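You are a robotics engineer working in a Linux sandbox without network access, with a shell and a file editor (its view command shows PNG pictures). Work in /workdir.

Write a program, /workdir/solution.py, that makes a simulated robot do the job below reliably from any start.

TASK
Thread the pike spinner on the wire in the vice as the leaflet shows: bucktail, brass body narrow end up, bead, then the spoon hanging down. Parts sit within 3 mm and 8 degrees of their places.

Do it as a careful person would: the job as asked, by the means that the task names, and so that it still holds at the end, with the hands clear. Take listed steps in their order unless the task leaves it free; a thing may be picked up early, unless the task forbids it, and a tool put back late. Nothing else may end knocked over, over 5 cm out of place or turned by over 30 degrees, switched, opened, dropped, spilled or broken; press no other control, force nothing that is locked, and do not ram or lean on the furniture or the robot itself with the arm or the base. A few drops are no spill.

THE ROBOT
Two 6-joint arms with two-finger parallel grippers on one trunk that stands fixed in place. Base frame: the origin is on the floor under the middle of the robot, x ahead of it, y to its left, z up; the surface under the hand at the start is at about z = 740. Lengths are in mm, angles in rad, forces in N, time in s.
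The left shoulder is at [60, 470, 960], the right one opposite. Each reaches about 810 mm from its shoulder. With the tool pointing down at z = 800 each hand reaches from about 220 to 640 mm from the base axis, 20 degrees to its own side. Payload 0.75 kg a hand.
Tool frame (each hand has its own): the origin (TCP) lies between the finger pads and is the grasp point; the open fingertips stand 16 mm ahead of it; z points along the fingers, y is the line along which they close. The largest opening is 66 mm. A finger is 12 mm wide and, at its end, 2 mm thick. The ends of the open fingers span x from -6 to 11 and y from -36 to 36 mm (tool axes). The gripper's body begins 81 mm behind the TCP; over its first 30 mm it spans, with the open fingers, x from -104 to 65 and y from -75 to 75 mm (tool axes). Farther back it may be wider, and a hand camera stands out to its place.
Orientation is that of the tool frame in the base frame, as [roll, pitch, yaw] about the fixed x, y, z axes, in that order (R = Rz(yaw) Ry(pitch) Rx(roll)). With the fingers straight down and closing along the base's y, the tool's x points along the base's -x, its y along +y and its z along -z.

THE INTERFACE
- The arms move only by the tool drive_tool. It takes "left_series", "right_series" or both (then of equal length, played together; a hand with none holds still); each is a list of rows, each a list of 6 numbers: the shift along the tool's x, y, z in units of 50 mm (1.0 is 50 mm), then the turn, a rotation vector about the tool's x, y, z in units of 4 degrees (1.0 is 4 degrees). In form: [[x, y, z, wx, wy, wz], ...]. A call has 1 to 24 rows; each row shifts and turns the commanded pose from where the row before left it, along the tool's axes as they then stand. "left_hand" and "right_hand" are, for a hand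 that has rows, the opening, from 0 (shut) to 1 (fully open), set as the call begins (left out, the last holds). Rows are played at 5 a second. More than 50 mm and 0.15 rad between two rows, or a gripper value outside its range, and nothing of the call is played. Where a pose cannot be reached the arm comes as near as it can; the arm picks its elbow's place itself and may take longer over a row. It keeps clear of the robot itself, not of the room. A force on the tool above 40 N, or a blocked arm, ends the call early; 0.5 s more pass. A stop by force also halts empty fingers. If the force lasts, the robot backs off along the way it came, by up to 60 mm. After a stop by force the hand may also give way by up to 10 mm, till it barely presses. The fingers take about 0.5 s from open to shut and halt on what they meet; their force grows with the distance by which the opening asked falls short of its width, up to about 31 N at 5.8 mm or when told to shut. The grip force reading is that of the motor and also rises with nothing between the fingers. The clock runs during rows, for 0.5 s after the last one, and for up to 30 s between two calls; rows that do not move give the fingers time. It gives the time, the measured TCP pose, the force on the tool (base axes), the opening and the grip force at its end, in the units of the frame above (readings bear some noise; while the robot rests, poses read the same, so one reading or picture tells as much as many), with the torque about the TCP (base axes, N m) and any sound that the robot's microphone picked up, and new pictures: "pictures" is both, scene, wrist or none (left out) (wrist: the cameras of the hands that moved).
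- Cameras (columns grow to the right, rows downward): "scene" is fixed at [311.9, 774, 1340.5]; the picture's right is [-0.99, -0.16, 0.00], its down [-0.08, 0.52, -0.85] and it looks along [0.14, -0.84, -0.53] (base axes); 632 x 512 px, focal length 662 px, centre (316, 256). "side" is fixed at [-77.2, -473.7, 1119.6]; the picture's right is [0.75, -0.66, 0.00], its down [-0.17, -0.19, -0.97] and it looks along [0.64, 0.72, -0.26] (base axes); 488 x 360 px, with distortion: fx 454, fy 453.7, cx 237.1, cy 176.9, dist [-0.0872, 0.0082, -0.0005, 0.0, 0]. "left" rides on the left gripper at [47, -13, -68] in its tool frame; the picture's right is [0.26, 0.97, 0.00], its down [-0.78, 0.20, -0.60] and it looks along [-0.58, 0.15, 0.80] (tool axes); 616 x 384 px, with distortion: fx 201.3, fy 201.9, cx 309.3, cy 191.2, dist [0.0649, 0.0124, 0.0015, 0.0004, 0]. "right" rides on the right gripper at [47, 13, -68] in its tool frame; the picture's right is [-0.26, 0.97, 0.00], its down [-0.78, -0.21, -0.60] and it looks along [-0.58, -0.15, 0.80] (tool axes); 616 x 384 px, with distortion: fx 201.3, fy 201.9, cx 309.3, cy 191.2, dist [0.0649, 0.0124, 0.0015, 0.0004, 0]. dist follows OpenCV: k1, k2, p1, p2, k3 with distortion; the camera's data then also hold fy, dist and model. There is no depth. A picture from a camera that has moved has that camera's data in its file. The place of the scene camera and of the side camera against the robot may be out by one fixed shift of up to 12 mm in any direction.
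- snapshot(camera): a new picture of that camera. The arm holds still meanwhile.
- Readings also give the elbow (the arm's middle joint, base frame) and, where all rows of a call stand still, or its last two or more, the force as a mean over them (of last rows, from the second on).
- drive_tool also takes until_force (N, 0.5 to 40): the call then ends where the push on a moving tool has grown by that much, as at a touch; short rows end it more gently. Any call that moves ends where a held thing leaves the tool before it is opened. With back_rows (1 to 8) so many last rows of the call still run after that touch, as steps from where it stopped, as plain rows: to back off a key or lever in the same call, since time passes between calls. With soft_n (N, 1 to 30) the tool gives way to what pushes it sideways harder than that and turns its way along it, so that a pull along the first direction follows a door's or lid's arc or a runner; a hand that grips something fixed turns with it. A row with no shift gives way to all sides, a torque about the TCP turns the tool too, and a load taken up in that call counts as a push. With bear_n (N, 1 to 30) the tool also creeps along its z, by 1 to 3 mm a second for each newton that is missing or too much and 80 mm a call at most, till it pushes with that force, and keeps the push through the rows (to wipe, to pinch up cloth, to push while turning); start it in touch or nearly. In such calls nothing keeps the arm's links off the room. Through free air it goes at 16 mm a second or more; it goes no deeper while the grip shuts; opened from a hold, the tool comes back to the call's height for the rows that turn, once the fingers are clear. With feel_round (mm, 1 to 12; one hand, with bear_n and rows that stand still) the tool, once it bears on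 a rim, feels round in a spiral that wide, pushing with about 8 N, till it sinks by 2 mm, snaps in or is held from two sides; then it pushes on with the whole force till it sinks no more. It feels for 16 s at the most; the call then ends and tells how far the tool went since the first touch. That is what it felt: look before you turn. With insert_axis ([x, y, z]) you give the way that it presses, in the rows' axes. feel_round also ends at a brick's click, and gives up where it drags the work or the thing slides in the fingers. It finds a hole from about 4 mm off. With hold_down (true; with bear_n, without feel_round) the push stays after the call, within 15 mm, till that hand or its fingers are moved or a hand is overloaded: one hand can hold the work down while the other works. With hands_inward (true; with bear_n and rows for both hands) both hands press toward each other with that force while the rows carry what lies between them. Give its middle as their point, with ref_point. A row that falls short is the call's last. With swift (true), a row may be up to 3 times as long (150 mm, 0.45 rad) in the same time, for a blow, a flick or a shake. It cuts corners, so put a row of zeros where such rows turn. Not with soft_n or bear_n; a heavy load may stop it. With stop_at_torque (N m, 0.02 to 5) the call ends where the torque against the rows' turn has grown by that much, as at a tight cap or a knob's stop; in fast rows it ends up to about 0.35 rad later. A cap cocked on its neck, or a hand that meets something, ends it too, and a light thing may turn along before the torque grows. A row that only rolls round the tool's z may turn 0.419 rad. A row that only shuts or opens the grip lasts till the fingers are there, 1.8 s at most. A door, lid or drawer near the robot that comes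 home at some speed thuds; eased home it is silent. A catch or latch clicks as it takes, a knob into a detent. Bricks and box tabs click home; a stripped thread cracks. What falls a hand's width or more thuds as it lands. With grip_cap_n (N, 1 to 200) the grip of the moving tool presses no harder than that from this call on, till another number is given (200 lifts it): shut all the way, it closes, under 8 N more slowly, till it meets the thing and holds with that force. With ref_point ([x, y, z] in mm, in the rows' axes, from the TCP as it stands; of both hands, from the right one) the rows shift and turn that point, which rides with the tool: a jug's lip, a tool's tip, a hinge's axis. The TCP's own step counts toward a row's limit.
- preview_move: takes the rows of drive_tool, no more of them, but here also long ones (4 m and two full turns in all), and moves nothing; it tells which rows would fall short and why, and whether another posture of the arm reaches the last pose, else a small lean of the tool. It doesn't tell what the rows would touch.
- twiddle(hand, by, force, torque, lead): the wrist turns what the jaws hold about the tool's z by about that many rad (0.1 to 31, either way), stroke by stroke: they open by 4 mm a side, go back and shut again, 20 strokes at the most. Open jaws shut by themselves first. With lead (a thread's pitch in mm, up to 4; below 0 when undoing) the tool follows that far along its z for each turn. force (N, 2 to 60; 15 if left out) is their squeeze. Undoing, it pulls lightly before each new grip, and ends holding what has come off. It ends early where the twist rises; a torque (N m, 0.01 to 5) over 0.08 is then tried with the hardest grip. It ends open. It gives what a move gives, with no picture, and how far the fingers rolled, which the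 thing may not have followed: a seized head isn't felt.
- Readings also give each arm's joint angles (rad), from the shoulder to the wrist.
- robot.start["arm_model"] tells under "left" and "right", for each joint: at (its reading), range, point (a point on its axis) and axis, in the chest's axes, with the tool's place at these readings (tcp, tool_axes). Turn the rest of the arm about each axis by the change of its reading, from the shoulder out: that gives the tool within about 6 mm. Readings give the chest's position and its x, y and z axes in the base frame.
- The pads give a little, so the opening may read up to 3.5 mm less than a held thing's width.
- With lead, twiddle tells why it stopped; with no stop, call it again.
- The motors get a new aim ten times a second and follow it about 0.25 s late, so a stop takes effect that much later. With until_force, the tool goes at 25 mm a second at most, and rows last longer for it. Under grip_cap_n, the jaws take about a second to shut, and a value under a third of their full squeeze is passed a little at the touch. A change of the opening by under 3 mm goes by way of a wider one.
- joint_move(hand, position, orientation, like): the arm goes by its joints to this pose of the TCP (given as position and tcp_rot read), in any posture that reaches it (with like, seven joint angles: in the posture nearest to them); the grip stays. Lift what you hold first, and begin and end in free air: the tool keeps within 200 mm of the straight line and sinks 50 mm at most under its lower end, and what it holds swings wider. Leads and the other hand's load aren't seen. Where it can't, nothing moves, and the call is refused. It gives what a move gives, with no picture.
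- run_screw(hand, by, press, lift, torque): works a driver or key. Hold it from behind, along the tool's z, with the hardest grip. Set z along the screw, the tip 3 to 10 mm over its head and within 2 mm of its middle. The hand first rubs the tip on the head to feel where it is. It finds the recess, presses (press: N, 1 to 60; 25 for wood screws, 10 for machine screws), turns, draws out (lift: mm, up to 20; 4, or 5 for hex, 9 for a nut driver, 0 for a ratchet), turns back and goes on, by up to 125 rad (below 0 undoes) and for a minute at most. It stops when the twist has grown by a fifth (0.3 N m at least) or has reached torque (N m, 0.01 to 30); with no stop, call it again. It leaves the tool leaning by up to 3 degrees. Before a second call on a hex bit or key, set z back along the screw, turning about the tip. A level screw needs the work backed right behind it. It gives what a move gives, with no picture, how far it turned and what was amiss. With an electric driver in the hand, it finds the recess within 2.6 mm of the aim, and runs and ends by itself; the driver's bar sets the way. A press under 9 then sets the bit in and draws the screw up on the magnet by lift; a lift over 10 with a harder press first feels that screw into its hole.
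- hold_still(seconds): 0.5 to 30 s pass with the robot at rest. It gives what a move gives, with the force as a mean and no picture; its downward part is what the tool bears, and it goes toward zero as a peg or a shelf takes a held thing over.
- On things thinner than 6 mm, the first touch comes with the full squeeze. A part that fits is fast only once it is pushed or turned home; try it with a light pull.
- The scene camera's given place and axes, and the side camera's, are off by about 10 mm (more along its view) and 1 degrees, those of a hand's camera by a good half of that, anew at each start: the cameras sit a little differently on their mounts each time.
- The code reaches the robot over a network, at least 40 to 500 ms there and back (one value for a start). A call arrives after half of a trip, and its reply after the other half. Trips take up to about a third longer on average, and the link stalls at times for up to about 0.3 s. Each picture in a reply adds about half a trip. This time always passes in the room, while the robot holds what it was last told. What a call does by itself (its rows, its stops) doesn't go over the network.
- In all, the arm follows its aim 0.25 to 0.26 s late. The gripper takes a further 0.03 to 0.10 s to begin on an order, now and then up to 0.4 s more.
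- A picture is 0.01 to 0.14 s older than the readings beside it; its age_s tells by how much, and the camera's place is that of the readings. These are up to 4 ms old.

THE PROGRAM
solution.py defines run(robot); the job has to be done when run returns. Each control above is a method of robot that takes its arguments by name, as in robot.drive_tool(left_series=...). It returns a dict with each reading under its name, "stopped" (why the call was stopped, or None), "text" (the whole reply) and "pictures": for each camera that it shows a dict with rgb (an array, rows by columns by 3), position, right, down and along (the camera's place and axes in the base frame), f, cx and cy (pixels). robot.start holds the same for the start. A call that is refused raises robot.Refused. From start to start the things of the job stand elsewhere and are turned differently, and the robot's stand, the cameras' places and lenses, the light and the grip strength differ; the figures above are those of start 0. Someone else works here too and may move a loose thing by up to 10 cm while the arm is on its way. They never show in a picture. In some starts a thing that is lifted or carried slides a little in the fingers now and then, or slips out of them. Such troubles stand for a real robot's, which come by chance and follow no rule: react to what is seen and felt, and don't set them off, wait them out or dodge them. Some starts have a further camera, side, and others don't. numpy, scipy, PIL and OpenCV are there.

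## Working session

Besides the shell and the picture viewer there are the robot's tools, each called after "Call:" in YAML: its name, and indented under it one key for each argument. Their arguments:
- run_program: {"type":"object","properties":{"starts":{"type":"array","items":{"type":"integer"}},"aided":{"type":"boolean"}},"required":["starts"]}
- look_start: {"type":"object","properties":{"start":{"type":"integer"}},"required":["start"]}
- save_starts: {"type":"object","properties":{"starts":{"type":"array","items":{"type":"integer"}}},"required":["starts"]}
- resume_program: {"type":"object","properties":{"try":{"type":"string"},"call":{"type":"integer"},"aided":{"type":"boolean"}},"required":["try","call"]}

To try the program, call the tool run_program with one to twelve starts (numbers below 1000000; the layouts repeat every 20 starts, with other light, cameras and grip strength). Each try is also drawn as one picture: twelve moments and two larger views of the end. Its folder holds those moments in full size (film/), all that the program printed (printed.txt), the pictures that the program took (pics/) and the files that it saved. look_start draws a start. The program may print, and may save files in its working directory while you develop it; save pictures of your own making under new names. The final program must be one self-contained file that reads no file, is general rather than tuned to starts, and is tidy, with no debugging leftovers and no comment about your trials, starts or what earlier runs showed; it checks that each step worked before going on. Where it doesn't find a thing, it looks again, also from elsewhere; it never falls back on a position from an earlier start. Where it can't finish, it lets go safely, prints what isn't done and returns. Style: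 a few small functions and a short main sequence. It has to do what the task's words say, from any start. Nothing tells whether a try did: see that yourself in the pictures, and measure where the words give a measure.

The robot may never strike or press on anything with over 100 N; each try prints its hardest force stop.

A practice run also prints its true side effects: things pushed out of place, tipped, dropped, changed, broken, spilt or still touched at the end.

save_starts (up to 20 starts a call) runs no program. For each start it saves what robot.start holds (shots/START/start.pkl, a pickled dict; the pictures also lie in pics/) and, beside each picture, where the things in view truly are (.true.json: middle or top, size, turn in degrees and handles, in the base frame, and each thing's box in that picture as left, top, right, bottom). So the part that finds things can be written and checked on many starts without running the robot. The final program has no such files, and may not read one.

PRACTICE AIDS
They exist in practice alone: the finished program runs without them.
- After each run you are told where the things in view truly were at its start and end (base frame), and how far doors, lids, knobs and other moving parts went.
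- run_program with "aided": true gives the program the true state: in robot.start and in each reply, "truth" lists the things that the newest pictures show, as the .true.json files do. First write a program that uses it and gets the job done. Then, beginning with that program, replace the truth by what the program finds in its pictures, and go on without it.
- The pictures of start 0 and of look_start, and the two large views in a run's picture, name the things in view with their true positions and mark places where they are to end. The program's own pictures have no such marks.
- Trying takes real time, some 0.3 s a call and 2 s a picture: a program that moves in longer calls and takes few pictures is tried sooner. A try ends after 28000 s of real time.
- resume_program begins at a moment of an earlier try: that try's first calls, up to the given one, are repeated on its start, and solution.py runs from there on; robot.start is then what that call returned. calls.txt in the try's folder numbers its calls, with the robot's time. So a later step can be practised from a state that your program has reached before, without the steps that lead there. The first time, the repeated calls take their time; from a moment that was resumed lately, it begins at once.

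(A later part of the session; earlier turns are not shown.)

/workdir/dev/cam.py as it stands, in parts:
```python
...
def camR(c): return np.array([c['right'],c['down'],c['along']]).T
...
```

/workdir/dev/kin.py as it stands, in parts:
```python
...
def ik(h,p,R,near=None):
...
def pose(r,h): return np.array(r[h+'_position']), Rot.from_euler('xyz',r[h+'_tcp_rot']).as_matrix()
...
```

View /workdir/v/a.png

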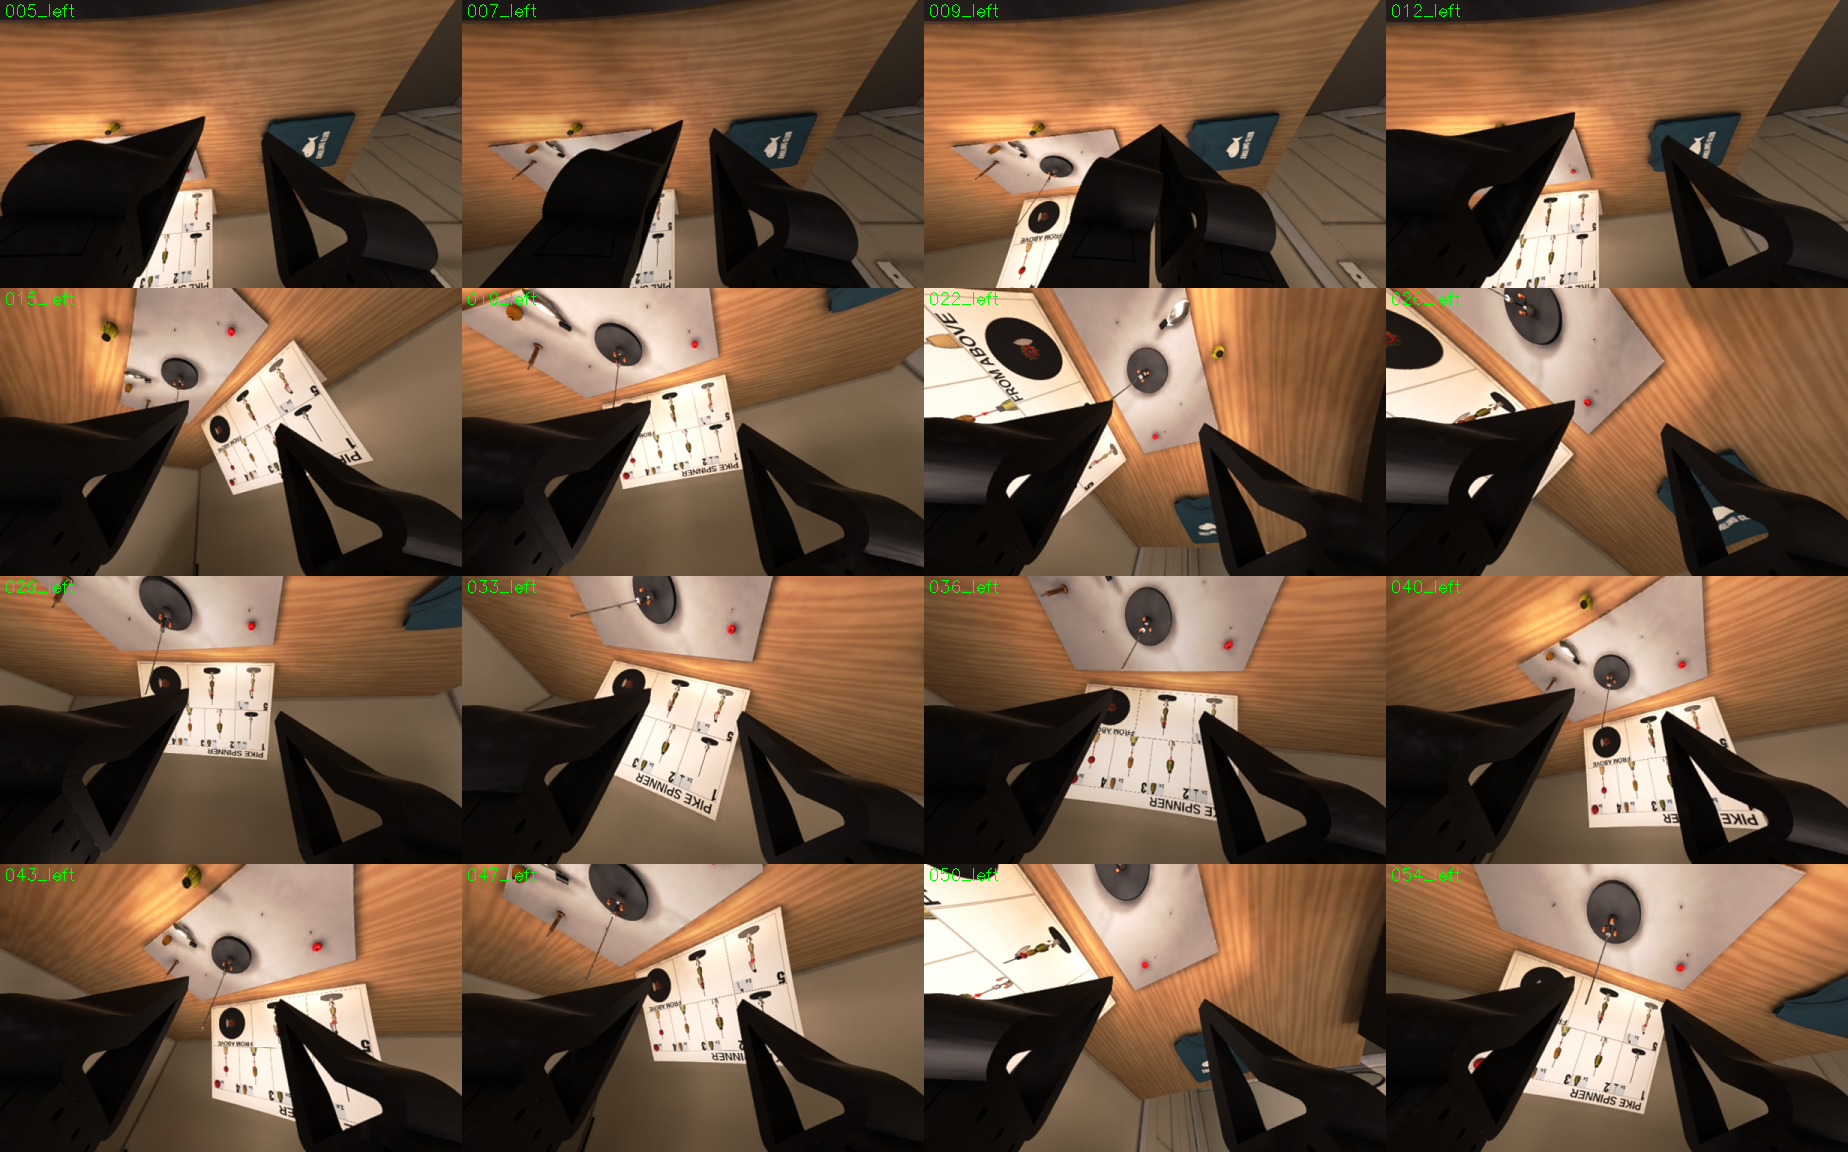

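```bash
cd /workdir; cat > dev/bf.py <<'EOF'
import sys; sys.path.insert(0,'/workdir/dev')
from kin import *; from cam import *
import pickle
from scipy.optimize import least_squares
from scipy.ndimage import gaussian_filter1d, map_coordinates
def pj(c,X):
    x=X[...,:2]/np.maximum(X[...,2:],1e-3); r2=(x**2).sum(-1,keepdims=True); k=c.get('dist',np.zeros(5))
    xy=x[...,:1]*x[...,1:]
    x=x*(1+k[0]*r2+k[1]*r2**2)+np.concatenate([2*k[2]*xy+k[3]*(r2+2*x[...,:1]**2),k[2]*(r2+2*x[...,1:]**2)+2*k[3]*xy],-1)
    return x*[c['f'],c.get('fy',c['f'])]+[c['cx'],c['cy']]
def boardpts(V):
    C=np.array([[-110,-210],[110,-210],[110,210],[-110,210.]]);P=[];T=[]
    for i in range(4):
        a,b=C[i],C[(i+1)%4];L=np.linalg.norm(b-a)
        for s in np.arange(5,L,5): P.append(np.r_[a+(b-a)*s/L+V[:2],750]);T.append(np.r_[(b-a)/L,0])
    return np.array(P),np.array(T)
def measure(c,p,R,P,T,reach):
    f=cv2.GaussianBlur(c['rgb'].astype(np.float32),(0,0),.7); W=(f[...,0]-f[...,2])/(f[...,0]+f[...,2]+10); G=f.max(2)
    X=(P-p)@R; u=pj(c,X); t=pj(c,(P+T-p)@R)-u; t/=np.linalg.norm(t,axis=1)[:,None]+1e-9; n=np.c_[-t[:,1],t[:,0]]
    s=np.arange(-reach-3,reach+3.1,.5); g=u[:,None]+s[None,:,None]*n[:,None]
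    w=map_coordinates(W,[g[...,1],g[...,0]],order=1,cval=np.nan); b=map_coordinates(G,[g[...,1],g[...,0]],order=1)
    d=gaussian_filter1d(w,1.5,axis=1,order=1)*2
    from scipy.ndimage import minimum_filter1d
    d[~(minimum_filter1d(b,13,axis=1)>35)]=0; d=np.nan_to_num(d); d[:,:5]=0; d[:,-5:]=0
    k=np.clip(d.argmax(1),1,len(s)-2); i=np.arange(len(u)); a,m,z=d[i,k-1],d[i,k],d[i,k+1]
    off=s[k]+.5*np.clip(.5*(a-z)/(a-2*m+z-1e-9),-1,1)
    ok=(m>.03)&(X[:,2]>20)&(np.abs(X[:,0])<1.7*X[:,2])&(np.abs(X[:,1])<1.2*X[:,2])
    return P[ok],(u+off[:,None]*n)[ok],n[ok]
def fit(c,V):
    P,T=boardpts(V); p0,R0=c['position'],camR(c); x=np.zeros(6)
    cam=lambda x:(p0+x[:3],Rot.from_rotvec(x[3:]).as_matrix()@R0)
    for reach in(35,20,10,5,3,3):
        Q,u,n=measure(c,*cam(x),P,T,reach)
        def res(x):
            p,R=cam(x); return np.r_[((pj(c,(Q-p)@R)-u)*n).sum(1),x[:3]/30,x[3:]/.15]
        s=least_squares(res,x,loss='cauchy',f_scale=reach/6,x_scale=[1,1,1,.01,.01,.01]); x=s.x
    ok=np.abs(s.fun[:-6])<1
    return x,(Q[ok],u[ok],n[ok]),np.std(s.fun[:-6][ok])
if __name__=='__main__':
  for run in sys.argv[1:]:
    log=pickle.load(open(f'runs/{run}/log.pkl','rb')); out=[]
    for l in log:
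        if l['tag']!='cal': continue
        h,c=next(iter(l['pics'].items())); V=np.array(l['truth']['vice']['centre'])
        x,obs,rms=fit(c,V); p,R=pose(l['r'],h)
        out.append((h,{k:v for k,v in c.items() if k!='rgb'},ik(h,p,R),p,R,obs))
        if run==sys.argv[1]: print(h,len(obs[0]),round(rms,2),'dp tool',x[:3]@R,'dR tool',np.degrees(x[3:]@R),'q',ik(h,p,R))
    pickle.dump(out,open(f'runs/{run}/obs.pkl','wb'))
EOF
python3 dev/bf.py 007_start4 007_start0 007_start9
```

```text
left 162 0.17 dp tool [ 4.21  2.54 -9.87] dR tool [ 2.08 -3.38 -4.06] q [ 0.35  0.19  1.41  0.22  1.18 -0.87]
left 158 0.17 dp tool [  5.47  -0.29 -10.28] dR tool [ 3.34  0.41 -4.1 ] q [ 0.74  0.03  1.64 -0.31  1.12  0.3 ]
left 162 0.1 dp tool [ -2.83  -0.64 -14.46] dR tool [ 0.46  3.53 -2.56] q [0.76 0.62 0.81 0.09 1.52 1.68]
left 134 0.1 dp tool [  4.17   2.68 -13.44] dR tool [ 4.05  1.36 -2.62] q [0.34 0.39 1.34 0.33 1.41 0.84]
left 134 0.13 dp tool [  3.37   0.8  -10.21] dR tool [ 2.17  0.77 -5.17] q [ 0.73 -0.06  1.91 -0.35  0.77  0.58]
left 124 0.14 dp tool [  1.02   1.94 -14.58] dR tool [ 4.07 -1.24 -3.09] q [0.29 0.48 1.04 0.39 1.38 0.01]
left 144 0.12 dp tool [  1.07   1.94 -13.52] dR tool [ 3.82  0.66 -2.18] q [0.66 0.75 0.52 0.06 1.66 0.37]
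left 219 0.14 dp tool [  2.18   4.1  -12.85] dR tool [ 4.4  -0.63 -2.75] q [0.71 0.4  1.08 0.07 1.51 0.02]
left 202 0.17 dp tool [  1.42   2.11 -12.94] dR tool [ 3.1  -2.26 -4.57] q [ 0.53  0.23  1.59  0.34  1.03 -0.36]
left 110 0.15 dp tool [-1.81 -0.85 -1.06] dR tool [ 2.34 -2.46 -4.77] q [ 0.39  0.32  1.4   0.28  0.95 -0.54]
left 134 0.11 dp tool [ -2.1    2.08 -14.38] dR tool [ 1.61  3.57 -1.57] q [0.55 0.68 0.66 0.1  1.77 1.42]
left 155 0.12 dp tool [ -0.57   2.65 -12.33] dR tool [ 2.73  2.47 -3.53] q [ 0.82  0.59  1.03 -0.17  1.28  0.92]
right 157 0.08 dp tool [10.41  1.58 -9.03] dR tool [-1.49 -1.74 -2.77] q [0.6  0.68 0.57 0.18 1.82 0.93]
right 118 0.08 dp tool [10.   -1.34 -9.23] dR tool [-1.99 -1.34 -2.93] q [0.56 0.43 1.26 0.32 1.39 1.24]
right 141 0.16 dp tool [  4.19   4.01 -12.88] dR tool [ 0.84 -1.78 -3.13] q [ 0.64  0.26  1.54 -0.01  0.82 -0.34]
right 138 0.11 dp tool [10.81 -6.52 -6.78] dR tool [-2.84 -0.66 -3.11] q [0.7  0.59 0.71 0.25 1.76 1.68]
right 192 0.13 dp tool [  6.21   5.64 -10.58] dR tool [ 0.03 -2.14 -2.91] q [0.93 0.62 0.79 0.03 1.4  0.16]
right 148 0.1 dp tool [ 10.14   2.97 -10.73] dR tool [-1.4  -2.03 -3.1 ] q [ 0.87  0.39  1.12 -0.21  1.44  0.81]
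right 177 0.14 dp tool [  9.42   6.68 -11.68] dR tool [-0.51 -2.31 -3.06] q [ 0.95  0.49  1.13 -0.25  1.31  0.5 ]
right 125 0.08 dp tool [  9.4    4.04 -11.15] dR tool [ 0.04 -2.41 -3.07] q [0.76 0.75 0.54 0.01 1.44 0.11]
right 126 0.13 dp tool [  8.4    5.87 -11.7 ] dR tool [ 0.33 -2.38 -3.06] q [ 0.76  0.73  0.74 -0.05  1.31  0.09]
right 154 0.11 dp tool [  6.87   1.5  -11.29] dR tool [-1.65 -0.91 -2.67] q [0.49 0.31 1.3  0.47 1.47 1.2 ]
right 170 0.13 dp tool [  8.54   2.96 -10.06] dR tool [ 0.09 -2.4  -3.13] q [0.66 0.26 1.3  0.09 1.15 0.05]
right 151 0.15 dp tool [  5.94   6.17 -12.19] dR tool [ 0.35 -2.14 -3.05] q [ 0.78  0.36  1.21 -0.11  1.16  0.03]
```

```bash
cd /workdir; cat > dev/em.py <<'EOF'
from bf import *
def jac(h,q):
    p,R=fk(h,q); J=np.zeros((6,6))
    for j in range(6):
        d=np.zeros(6); d[j]=1e-6; p2,R2=fk(h,q+d); J[:3,j]=(p2-p)/1e-6; J[3:,j]=Rot.from_matrix(R2@R.T).as_rotvec()/1e-6
    return J
def model(kind,h,x,c,q,p,R):
    pc=R.T@(c['position']-p); Rc=R.T@camR(c)
    dq=x[6:12].copy() if 'q' in kind else np.zeros(6)
    if 'g' in kind: dq=dq+x[12:18]*-jac(h,q)[2]/500
    p1,R1=fk(h,q+dq)
    if 'b' in kind: p1=p1+x[18:21]*1000
    if 'w' in kind: R1=Rot.from_rotvec(x[21:24]).as_matrix()@R1
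    return p1+R1@(pc+x[:3]*1000),R1@Rot.from_rotvec(x[3:6]).as_matrix()@Rc
if __name__=='__main__':
 for run in sys.argv[1:]:
  obs=pickle.load(open(f'runs/{run}/obs.pkl','rb'))
  for h in('left','right'):
    O=[o for o in obs if o[0]==h]
    for kind in('','q','qg','qb','bw','qbw','qgbw'):
        def res(x):
            r=[]
            for _,c,q,p,R,(Q,u,n) in O:
                pp,RR=model(kind,h,x,c,q,p,R); r.append(((pj(c,(Q-pp)@RR)-u)*n).sum(1))
            return np.r_[np.concatenate(r),x*10]
        s=least_squares(res,np.zeros(24),loss='soft_l1',f_scale=.5); x=s.x
        print(run,h,kind.ljust(4),round(np.std(s.fun[:-24]),2),'cam',x[:3]*1000,np.degrees(x[3:6]),*(['dq',np.degrees(x[6:12])] if 'q' in kind else []),*(['g',np.degrees(x[13:17])] if 'g' in kind else []),*(['b',x[18:21]*1000] if 'b' in kind else []),*(['w',np.degrees(x[21:])] if 'w' in kind else []))
EOF
python3 dev/em.py 007_start4 007_start0 007_start9
```

```text
007_start4 left      6.65 cam [51.53 21.14 20.99] [ 4.6  -7.64 -2.12]
007_start4 left q    0.28 cam [  4.19   0.58 -10.02] [ 0.32 -0.43 -1.14] dq [-1.3  -0.11  0.11  3.99 -0.38  0.07]
007_start4 left qg   0.24 cam [  3.83   0.46 -11.57] [ 0.26 -0.37 -0.59] dq [-1.29 -0.13  0.97  3.99 -0.63  0.6 ] g [ 0.1  -1.05 -0.63  0.54]
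007_start4 left qb   0.24 cam [ 4.81  1.7  -9.25] [ 0.31 -0.46  0.33] dq [-1.08 -0.05  0.2   4.   -0.49  1.68] b [1.68 2.14 1.68]
007_start4 left bw   2.01 cam [  9.12  -6.99 -12.64] [-1.32 -1.18  2.4 ] b [11.47  3.76  0.51] w [-5.23  5.13  5.22]
007_start4 left qbw  0.21 cam [ 5.19 -0.32 -9.41] [ 0.08 -0.52 -0.14] dq [-0.95  0.07  0.1   3.78 -0.46  1.02] b [3.16 3.67 2.22] w [-0.43  0.4   0.28]
007_start4 left qgbw 0.2 cam [  4.74   0.15 -13.68] [ 0.13 -0.48  0.08] dq [-0.79 -0.84  0.92  3.73 -0.28  1.06] g [ 0.36 -0.75 -0.59 -0.76] b [ 5.54  2.58 -4.89] w [-0.4   0.51  0.63]
007_start4 right      3.12 cam [10.66 -0.24 -9.14] [-0.51 -2.61 -3.09]
007_start4 right q    0.32 cam [ 10.21   0.64 -15.85] [-0.05 -0.63 -1.1 ] dq [ 0.45  0.32  0.14 -0.26 -2.1  -1.45]
007_start4 right qg   0.28 cam [  8.4    2.21 -12.83] [ 0.   -0.37 -0.91] dq [ 0.41 -1.32  2.39 -0.3  -2.53 -1.66] g [ 0.78 -2.02  0.42  1.56]
007_start4 right qb   0.18 cam [  6.34   2.07 -12.9 ] [-0.04 -0.21 -1.05] dq [-0.04  0.49 -0.23 -0.36 -2.15 -1.87] b [-7.92  0.68  2.08]
007_start4 right bw   1.07 cam [  7.61  -6.21 -27.8 ] [-0.23 -0.99 -4.53] b [ -0.48  10.39 -15.58] w [ 1.4 -1.  -1.6]
007_start4 right qbw  0.18 cam [  6.02   1.97 -13.11] [-0.04 -0.17 -1.11] dq [-0.09  0.48 -0.21 -0.27 -2.14 -1.73] b [-8.43  0.92  1.81] w [-0.04 -0.18  0.12]
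007_start4 right qgbw 0.16 cam [  6.02   0.22 -18.84] [-0.24 -0.14 -1.23] dq [-0.02  1.02 -0.19 -0.28 -1.95 -1.54] g [-0.34 -0.43 -1.36 -0.84] b [-7.91  1.93 -4.04] w [-0.14 -0.34  0.07]
007_start0 left      5.28 cam [-10.6  -28.76 -22.66] [-3.68  2.23  0.92]
007_start0 left q    0.31 cam [10.38 -0.9  -8.72] [ 0.43 -0.09  2.05] dq [ 1.51  0.26 -0.34 -3.66 -0.14  2.1 ]
007_start0 left qg   0.27 cam [10.58 -2.02 -6.  ] [ 0.44 -0.19  0.66] dq [ 1.5  -0.05 -0.95 -3.61  0.07  0.67] g [ 0.04  0.88  1.06 -0.1 ]
007_start0 left qb   0.18 cam [  9.41  -2.59 -10.46] [ 0.48 -0.07 -0.33] dq [ 1.15  0.18 -0.55 -3.71  0.06 -0.54] b [-2.68 -3.74 -3.43]
007_start0 left bw   1.71 cam [ 2.83  3.58 -7.55] [ 1.84  0.84 -3.47] b [-13.15  -7.01  -2.93] w [ 4.42 -5.46 -4.66]
007_start0 left qbw  0.18 cam [  9.89  -3.35 -10.26] [ 0.43 -0.15 -0.69] dq [ 1.19  0.17 -0.58 -3.78  0.06 -0.93] b [-1.89 -3.47 -3.43] w [-0.05  0.22  0.05]
007_start0 left qgbw 0.17 cam [10.08 -3.46 -8.34] [ 0.4  -0.17 -0.66] dq [ 1.19 -0.4  -0.14 -3.75 -0.11 -0.89] g [ 0.26 -0.23  0.38  0.75] b [-1.26 -3.62 -2.6 ] w [0.02 0.36 0.03]
007_start0 right      9.77 cam [ 50.92 -10.41  19.52] [-4.83 -8.31 -0.78]
007_start0 right q    0.5 cam [-14.88 -64.64  -6.91] [ -0.63  -0.4  -72.85] dq [-0.39  0.53 -0.22  3.61 -2.79 72.21]
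007_start0 right qg   0.49 cam [11.81  1.7  -3.95] [-0.28 -0.44 -2.61] dq [-0.47 -1.07  2.85  3.52 -3.32  1.95] g [ 0.72 -3.05  0.56  2.24]
007_start0 right qb   0.3 cam [ 7.15  2.31 -1.79] [-0.16  0.   -3.99] dq [-1.04  0.55 -0.67  3.43 -2.92  2.88] b [-12.29  -1.17   1.17]
007_start0 right bw   2.91 cam [16.15  5.22 -7.24] [ 0.46 -2.72 -7.57] b [ 2.1   3.57 -5.54] w [ 6.02  4.13 -7.04]
007_start0 right qbw  0.25 cam [ 7.71  2.67 -1.42] [-0.02 -0.05 -4.82] dq [-0.73  0.77 -0.83  3.   -2.92  3.24] b [-10.13  -4.1    2.94] w [ 0.61  0.64 -0.66]
007_start0 right qgbw 0.23 cam [ 7.17  3.45 -6.55] [-0.3  -0.05 -1.56] dq [-0.6   2.53 -1.26  2.99 -2.64  0.03] g [-0.88 -0.43 -0.96 -0.32] b [-10.17  -4.15   1.29] w [ 0.69  0.29 -0.78]
007_start9 left      6.02 cam [-14.61 -13.61  -8.25] [-1.83  2.89  1.41]
007_start9 left q    1.35 cam [-59.68 -25.98   5.34] [ -0.2   -0.35 -79.11] dq [ -0.16   0.07  -0.31  -0.64   2.69 -79.52]
007_start9 left qg   1.34 cam [-9.09 -6.15 -0.  ] [ 0.33 -0.83 -2.75] dq [-0.02  3.29 -2.41 -0.89  3.24 -2.95] g [-1.57  0.62 -1.82 -0.42]
007_start9 left qb   1.31 cam [-8.34 -3.43  1.28] [ 0.33 -0.74  0.53] dq [ 0.22 -0.02 -0.29 -0.65  3.33  0.53] b [ 9.33 -2.04 -3.48]
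007_start9 left bw   2.57 cam [-2.55 -8.68 27.77] [ 0.49 -1.48 -0.87] b [ 4.82  7.23 25.26] w [ 3.19  3.05 -1.68]
007_start9 left qbw  1.31 cam [-6.93 -4.38  2.01] [ 0.2  -0.92  0.39] dq [ 0.16 -0.09 -0.37 -0.67  3.35  0.48] b [10.98 -2.09 -3.64] w [ 0.01  0.47 -0.19]
007_start9 left qgbw 1.31 cam [-7.04 -4.51  1.92] [ 0.21 -0.91  0.22] dq [ 0.17  0.5  -0.21 -0.69  3.37  0.26] g [-0.29 -0.47  0.34  0.57] b [10.42 -2.03 -1.95] w [-0.08  0.32 -0.11]
007_start9 right      3.51 cam [  4.75  -0.1  -15.57] [-0.64  2.5   0.55]
007_start9 right q    0.5 cam [  1.22  10.57 -11.05] [-0.19  0.17  5.62] dq [-0.74  0.09 -0.59  1.08  2.62 -5.81]
007_start9 right qg   0.43 cam [  3.38  12.04 -16.62] [-0.5  -0.39 11.21] dq [ -0.66   3.57  -2.92   1.07   3.09 -11.35] g [-1.78  1.15 -1.39 -0.53]
007_start9 right qb   0.33 cam [  8.91   3.83 -17.95] [-0.28 -0.58  1.4 ] dq [-0.33 -0.09 -0.3   1.31  3.06 -1.28] b [10.12  2.66 -6.34]
007_start9 right bw   1.26 cam [ 7.2  16.13  8.43] [0.39 0.48 1.14] b [  3.35 -15.56  21.87] w [-0.61  2.49  0.75]
007_start9 right qbw  0.26 cam [  8.45   6.71 -16.35] [-0.01 -0.49  1.57] dq [-0.25  0.25 -0.42  0.92  2.84 -1.7 ] b [10.61 -0.47 -1.99] w [ 0.6   0.64 -0.23]
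007_start9 right qgbw 0.24 cam [  8.83   4.3  -15.13] [-0.2  -0.47  0.46] dq [-0.22  2.09 -0.71  0.92  2.99 -0.59] g [-0.88 -0.47  0.67  1.16] b [ 8.96 -1.58  3.71] w [ 0.87  0.16 -0.28]
```

```bash
cd /workdir; cat > dev/z.py <<'EOF'
import cv2,numpy as np
def zoom(im,x0,y0,x1,y1,s,gamma=1,grid=10):
    o=cv2.resize(np.ascontiguousarray(im[y0:y1,x0:x1]),None,fx=s,fy=s,interpolation=cv2.INTER_CUBIC)
    o=(255*(o/255.)**gamma).astype(np.uint8)
    if grid:
        for x in range(-(-x0//grid)*grid,x1,grid):
            X=int((x-x0+.5)*s); cv2.line(o,(X,0),(X,8),(0,255,0)); cv2.putText(o,str(x),(X-10,20),0,.35,(0,255,0))
        for y in range(-(-y0//grid)*grid,y1,grid):
            Y=int((y-y0+.5)*s); cv2.line(o,(0,Y),(8,Y),(0,255,0)); cv2.putText(o,str(y),(10,Y+4),0,.35,(0,255,0))
        for x in range(-(-x0//grid)*grid,x1,grid):
            for y in range(-(-y0//grid)*grid,y1,grid): o[int((y-y0+.5)*s),int((x-x0+.5)*s)]=(0,255,0)
    return o
def tile(ims,cols):
    H=max(i.shape[0] for i in ims);W=max(i.shape[1] for i in ims)
    ims=[cv2.copyMakeBorder(i,0,H-i.shape[0],0,W-i.shape[1],0) for i in ims]
    while len(ims)%cols: ims.append(np.zeros_like(ims[0]))
    return np.vstack([np.hstack(ims[i:i+cols]) for i in range(0,len(ims),cols)])
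EOF
python3 -c "
import sys; sys.path.insert(0,'dev')
from z import *; import pickle
log=pickle.load(open('runs/007_start4/log.pkl','rb'))
ims=[]
for l in log:
    if l['tag'].startswith('grip') and 'left' in l['pics']:
        print(l['tag'],l['r']['left_grip_width']); ims.append(zoom(l['pics']['left']['rgb'][...,::-1],140,120,480,384,2.6,.5,20))
cv2.imwrite('v/a.png',tile(ims,2))
"
```

```text
grip0.66 44.0
grip0.33 22.1
grip0 0.1
grip1 66.1
```

View /workdir/v/a.png

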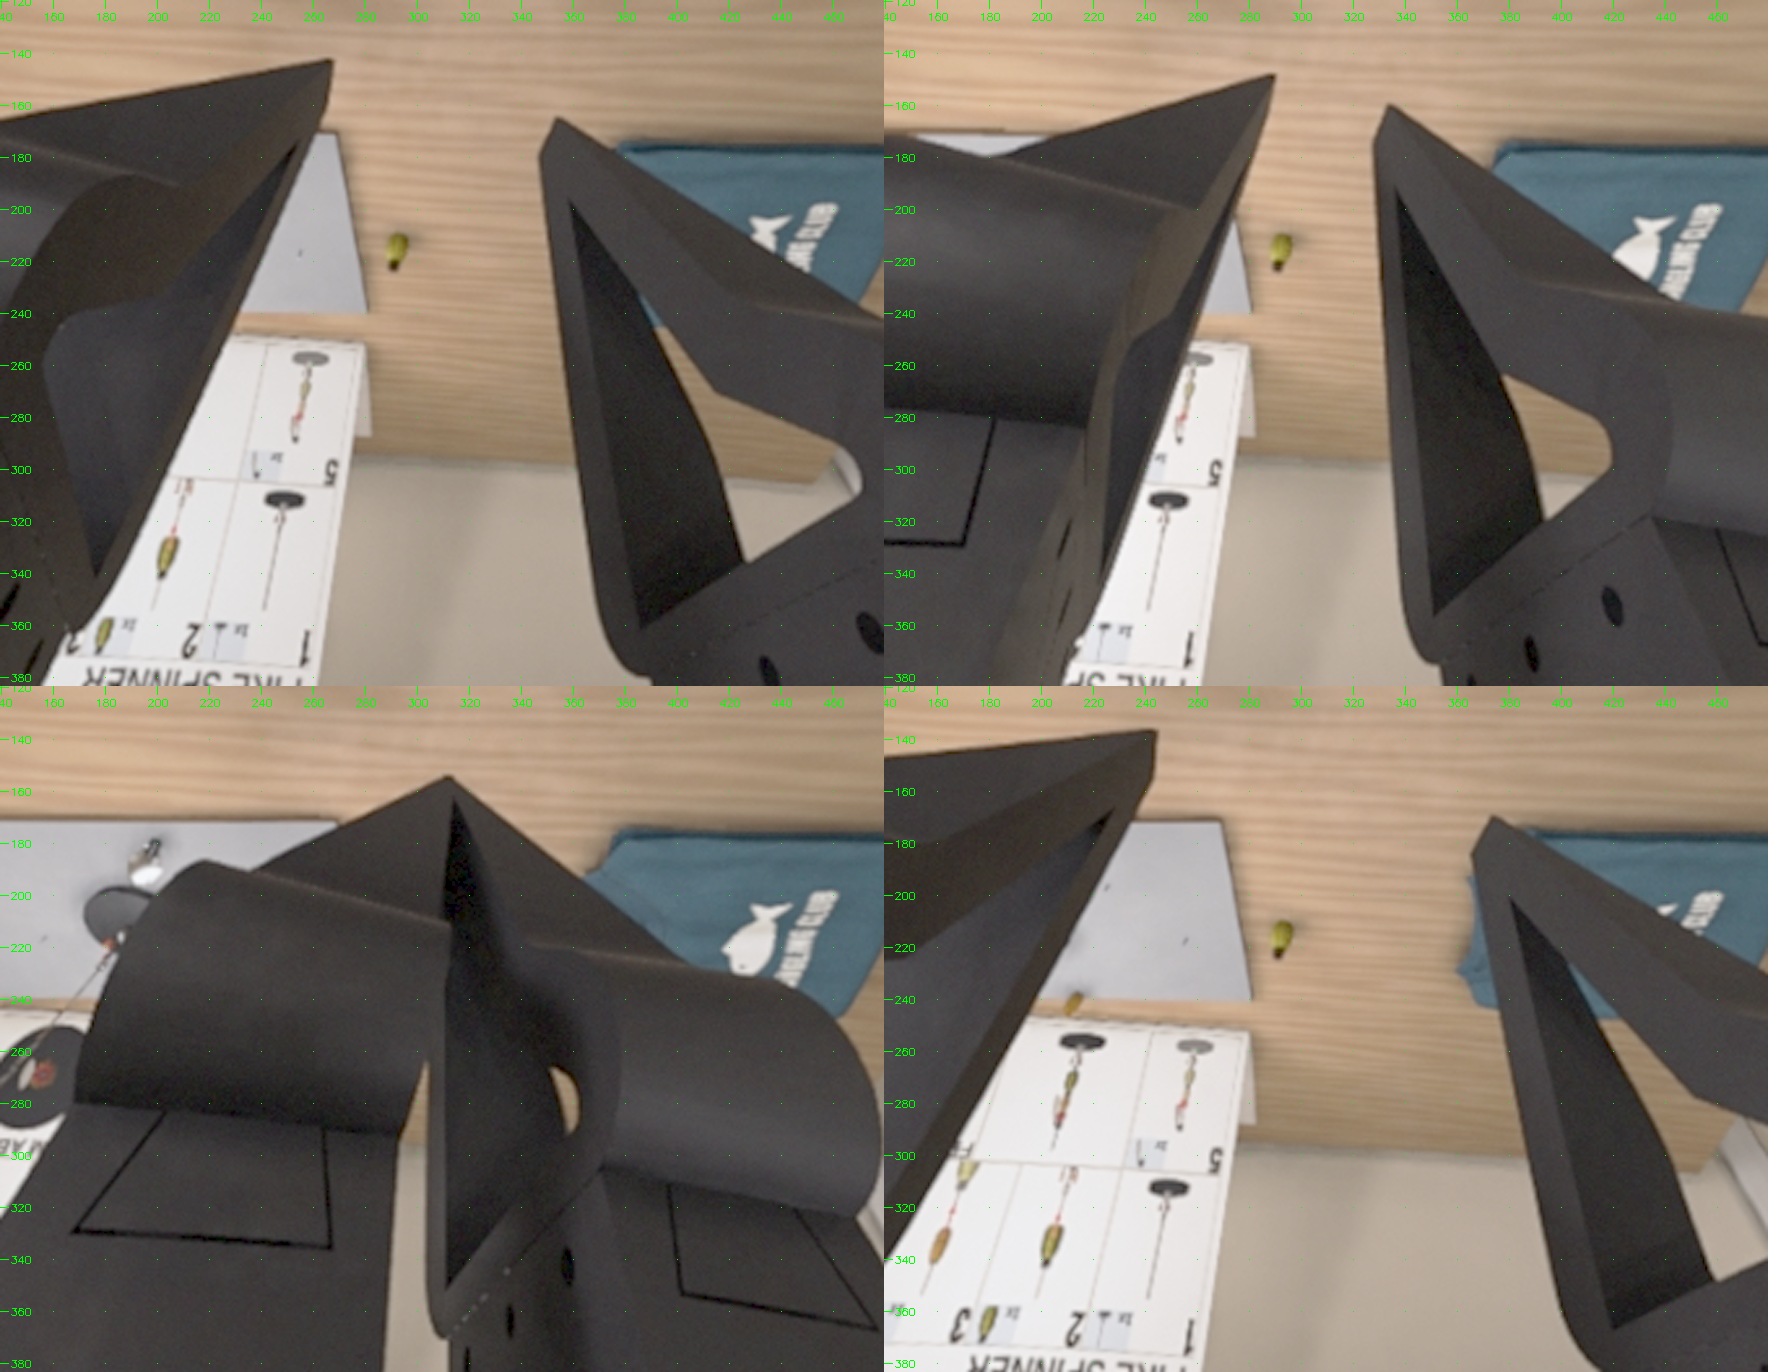

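```bash
cd /workdir; cat > dev/ff.py <<'EOF'
from bf import *
from z import *
def fingerpts(sh,w):
    xa,xb,sb,ox,oy,t0=sh
    P=[];T=[]
    for s in(-1,1):
        A=np.array([xa,s*w/2,16]);B=np.array([xb,s*w/2,16]);A2=A+[0,s*t0,0]
        C=B+[sb*-40,0,-40];O=A2+[ox*30,s*oy*30,-30]
        for a,b,n,lo,hi in((O,A2,16,0.2,.93),(A,B,4,.25,.75),(B,C,16,.07,.9)):
            for k in np.linspace(lo,hi,n): P.append(a+(b-a)*k);T.append((b-a)/np.linalg.norm(b-a)*s)
    return np.array(P),np.array(T)
def meas(c,p,R,P,T,reach):
    G=np.log(cv2.GaussianBlur(c['rgb'].astype(np.float32),(0,0),.6).max(2)+60)
    u=pj(c,(P-p)@R); t=pj(c,(P+T-p)@R)-u; t/=np.linalg.norm(t,axis=1)[:,None]; n=np.c_[-t[:,1],t[:,0]]
    s=np.arange(-reach-3,reach+3.1,.5); g=u[:,None]+s[None,:,None]*n[:,None]
    w=map_coordinates(G,[g[...,1],g[...,0]],order=1,mode='nearest'); 
    d=gaussian_filter1d(np.exp(w),1.5,axis=1,order=1)*2
    dark=np.exp(w)-60; dark=np.roll(dark,6,1)<45
    d=d*dark; d[:,:6]=0; d[:,-5:]=0
    k=np.clip(d.argmax(1),1,len(s)-2); i=np.arange(len(u)); a,m,z=d[i,k-1],d[i,k],d[i,k+1]
    off=s[k]+.5*np.clip(.5*(a-z)/(a-2*m+z-1e-9),-1,1)
    return m>8,u+off[:,None]*n,n
NOM={h:(np.array([47.5,12.8*s,-68.2]),np.array([[-.256*s,.9666,0],[-.777,-.2055*s,-.5955],[-.576,-.1525*s,.803]]).T) for h,s in(('left',-1),('right',1))}
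for h in NOM: NOM[h]=(NOM[h][0],Rot.from_matrix(NOM[h][1]).as_matrix())
if __name__=='__main__':
    D={}
    for s in range(20):
        d=pickle.load(open(f'shots/{s}/start.pkl','rb'))
        for h in NOM: D[s,h]=[(d['pictures'][h],66.)]
    for s in(4,0,9):
        for l in pickle.load(open(f'runs/007_start{s}/log.pkl','rb')):
            if l['tag'] in('grip0.66','grip1','grip0.33'):
                h=next(iter(l['pics'])); D[s,h].append((l['pics'][h],l['r'][h+'_grip_width']))
    keys=list(D); x=np.r_[4,-4,.2,.4,.3,0.3,np.zeros(6*len(keys))]
    def cam(x,i): v=x[6+6*i:12+6*i]; p,R=NOM[keys[i][1]]; return p+v[:3],Rot.from_rotvec(v[3:]/100).as_matrix()@R
    import scipy.sparse as sp
    for reach in(30,20,12,6,3,2):
        M=[(i,c,w,meas(c,*cam(x,i),*fingerpts(x[:6],w),reach)) for i,k in enumerate(keys) for c,w in D[k]]
        def res(x):
            o=[]
            for i,c,w,(ok,u,n) in M:
                p,R=cam(x,i); o.append(((pj(c,(fingerpts(x[:6],w)[0]-p)@R)-u)*n).sum(1)*ok)
            return np.r_[np.concatenate(o),(x[6:].reshape(-1,6)/[4,4,4,.7,.7,.7]).ravel()*.3]
        S=sp.lil_matrix((72*len(M)+6*len(keys),len(x)))
        for j,m in enumerate(M): S[72*j:72*j+72,:6]=1; S[72*j:72*j+72,6+6*m[0]:12+6*m[0]]=1
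        for j in range(6*len(keys)): S[72*len(M)+j,6+j]=1
        s=least_squares(res,x,loss='soft_l1',f_scale=reach/6,jac_sparsity=S,max_nfev=15); x=s.x
        print(reach,x[:6].round(3).tolist(),np.median(np.abs(s.fun[:72*len(M)])))
    V=x[6:].reshape(-1,6); print(V.mean(0),V.std(0),V.min(0),V.max(0))
    for i,k in enumerate(keys):
        if k[0] in(4,0,9): print(k,V[i])
    ims=[]
    for i,c,w,_ in M[::5][:12]:
        im=zoom(c['rgb'][...,::-1],180,110,440,260,1.8,.6,0); p,R=cam(x,i)
        for u in pj(c,(fingerpts(x[:6],w)[0]-p)@R): cv2.circle(im,(int((u[0]-179.5)*1.8),int((u[1]-109.5)*1.8)),1,(0,255,0),-1)
        ims.append(im)
    cv2.imwrite('v/a.png',tile(ims,3))
    pickle.dump((keys,x),open('dev/ff.pkl','wb'))
EOF
time python3 dev/ff.py
```

```text
30 [8.328, -2.942, 0.165, 0.242, 0.43, 0.155] 0.6318347529693222
20 [7.818, -2.409, 0.165, 0.267, 0.211, 1.069] 0.2541756252635976
12 [7.78, -2.293, 0.168, 0.26, 0.263, 1.061] 0.17037324026116504
6 [7.787, -2.29, 0.17, 0.25, 0.28, 1.123] 0.1494646468676947
3 [7.771, -2.31, 0.171, 0.246, 0.288, 1.111] 0.13090300866295357
2 [7.755, -2.322, 0.171, 0.245, 0.288, 1.128] 0.117963996655773
[-0.1   1.41 -1.86 -0.3  -0.12  0.46] [4.21 5.28 6.1  3.39 1.41 4.43] [ -7.42  -7.43 -13.16  -5.63  -4.92  -3.38] [ 8.42 22.52 12.42  6.93  2.52 26.29]
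(0, 'left') [  8.42   2.15 -10.83   4.66   1.89   1.74]
(0, 'right') [ 4.35 -0.33  0.16 -5.11  1.78 -3.38]
(4, 'left') [ 3.2   3.58 -9.03  3.53  0.45  0.54]
(4, 'right') [  4.32  -2.88 -13.16  -3.98   0.74  -1.66]
(9, 'left') [-7.42 -0.44  2.6   5.04 -2.55  0.94]
(9, 'right') [  5.07  -1.18 -12.5   -4.85   0.86  -1.1 ]
real	1m8.114s
user	1m7.641s
sys	0m0.322s
```

View /workdir/v/a.png

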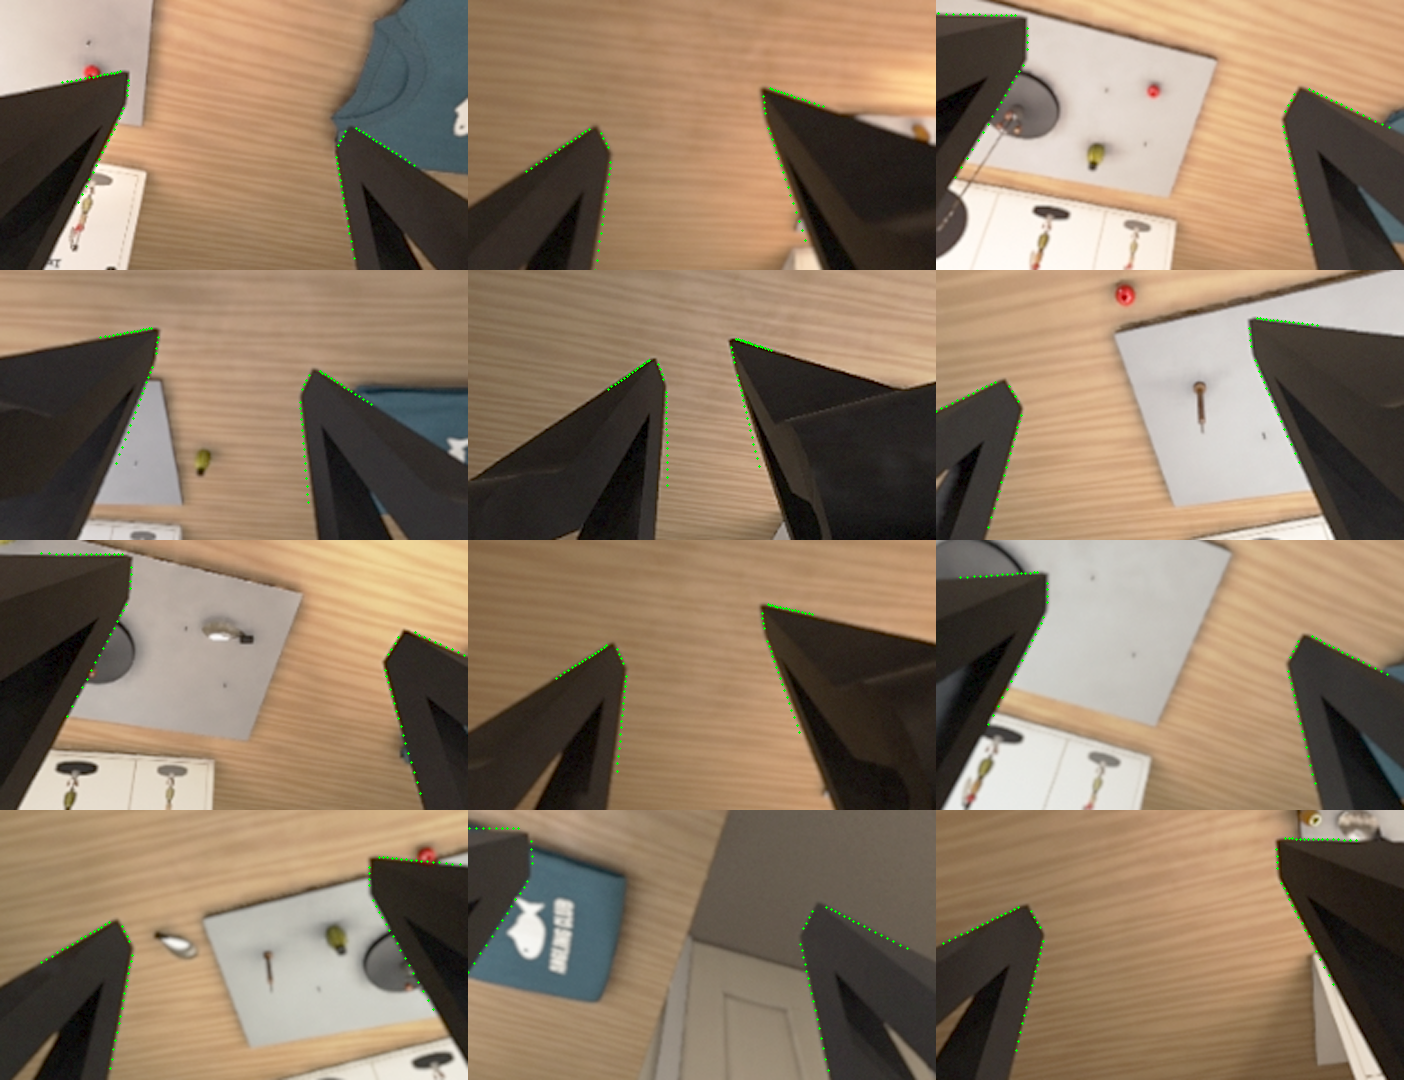

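```bash
cd /workdir; python3 - <<'EOF'
s=open('dev/ff.py').read()
s=s.replace("xa,xb,sb,ox,oy,t0=sh","xa,xb,sb,ox,oy,iy=sh;t0=0.6").replace("C=B+[sb*-40,0,-40]","C=B+[sb*-40,s*iy*40,-40]")
s=s.replace("x=np.r_[4,-4,.2,.4,.3,0.3,","x=np.r_[7.7,-2.3,.17,.25,.29,0.06,")
s=s.replace("for s in range(20):\n        d=","for s in [0,2,3,4,5,6,7,8,9,10,11,12,13,14,15,17,18,19]:\n        d=").replace("(30,20,12,6,3,2)","(30,15,6,3,2)")
open('dev/ff.py','w').write(s)
EOF
time python3 dev/ff.py
```

```text
30 [8.573, -2.177, 0.348, 0.164, 0.558, 0.099] 0.34659482138370995
15 [8.327, -1.87, 0.361, 0.199, 0.442, 0.096] 0.13545485794301293
6 [8.312, -1.929, 0.359, 0.186, 0.471, 0.096] 0.1030649132006963
3 [8.315, -1.931, 0.356, 0.186, 0.473, 0.096] 0.09089498055812231
2 [8.328, -1.915, 0.356, 0.185, 0.474, 0.096] 0.08807494750841871
[-0.01  1.76 -1.48  0.15 -0.05  0.56] [5.3  4.71 6.38 1.19 0.75 2.96] [ -9.14  -5.51 -12.26  -1.19  -2.7   -1.03] [10.48 21.27 16.14  6.38  1.25 17.64]
(0, 'left') [10.48 -3.44 -9.07  0.51 -0.44 -0.64]
(0, 'right') [ 5.25  5.4   2.11 -0.36  0.24 -0.68]
(4, 'left') [ 4.33 -0.62 -8.11  0.15 -0.65 -1.03]
(4, 'right') [  5.35   2.05 -12.26  -0.19  -0.25   0.19]
(9, 'left') [-8.79 -5.4   3.46  0.26 -1.02 -0.93]
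(9, 'right') [  6.07   4.58 -11.17  -0.39  -0.32   1.07]
real	0m57.996s
user	0m57.740s
sys	0m0.204s
```

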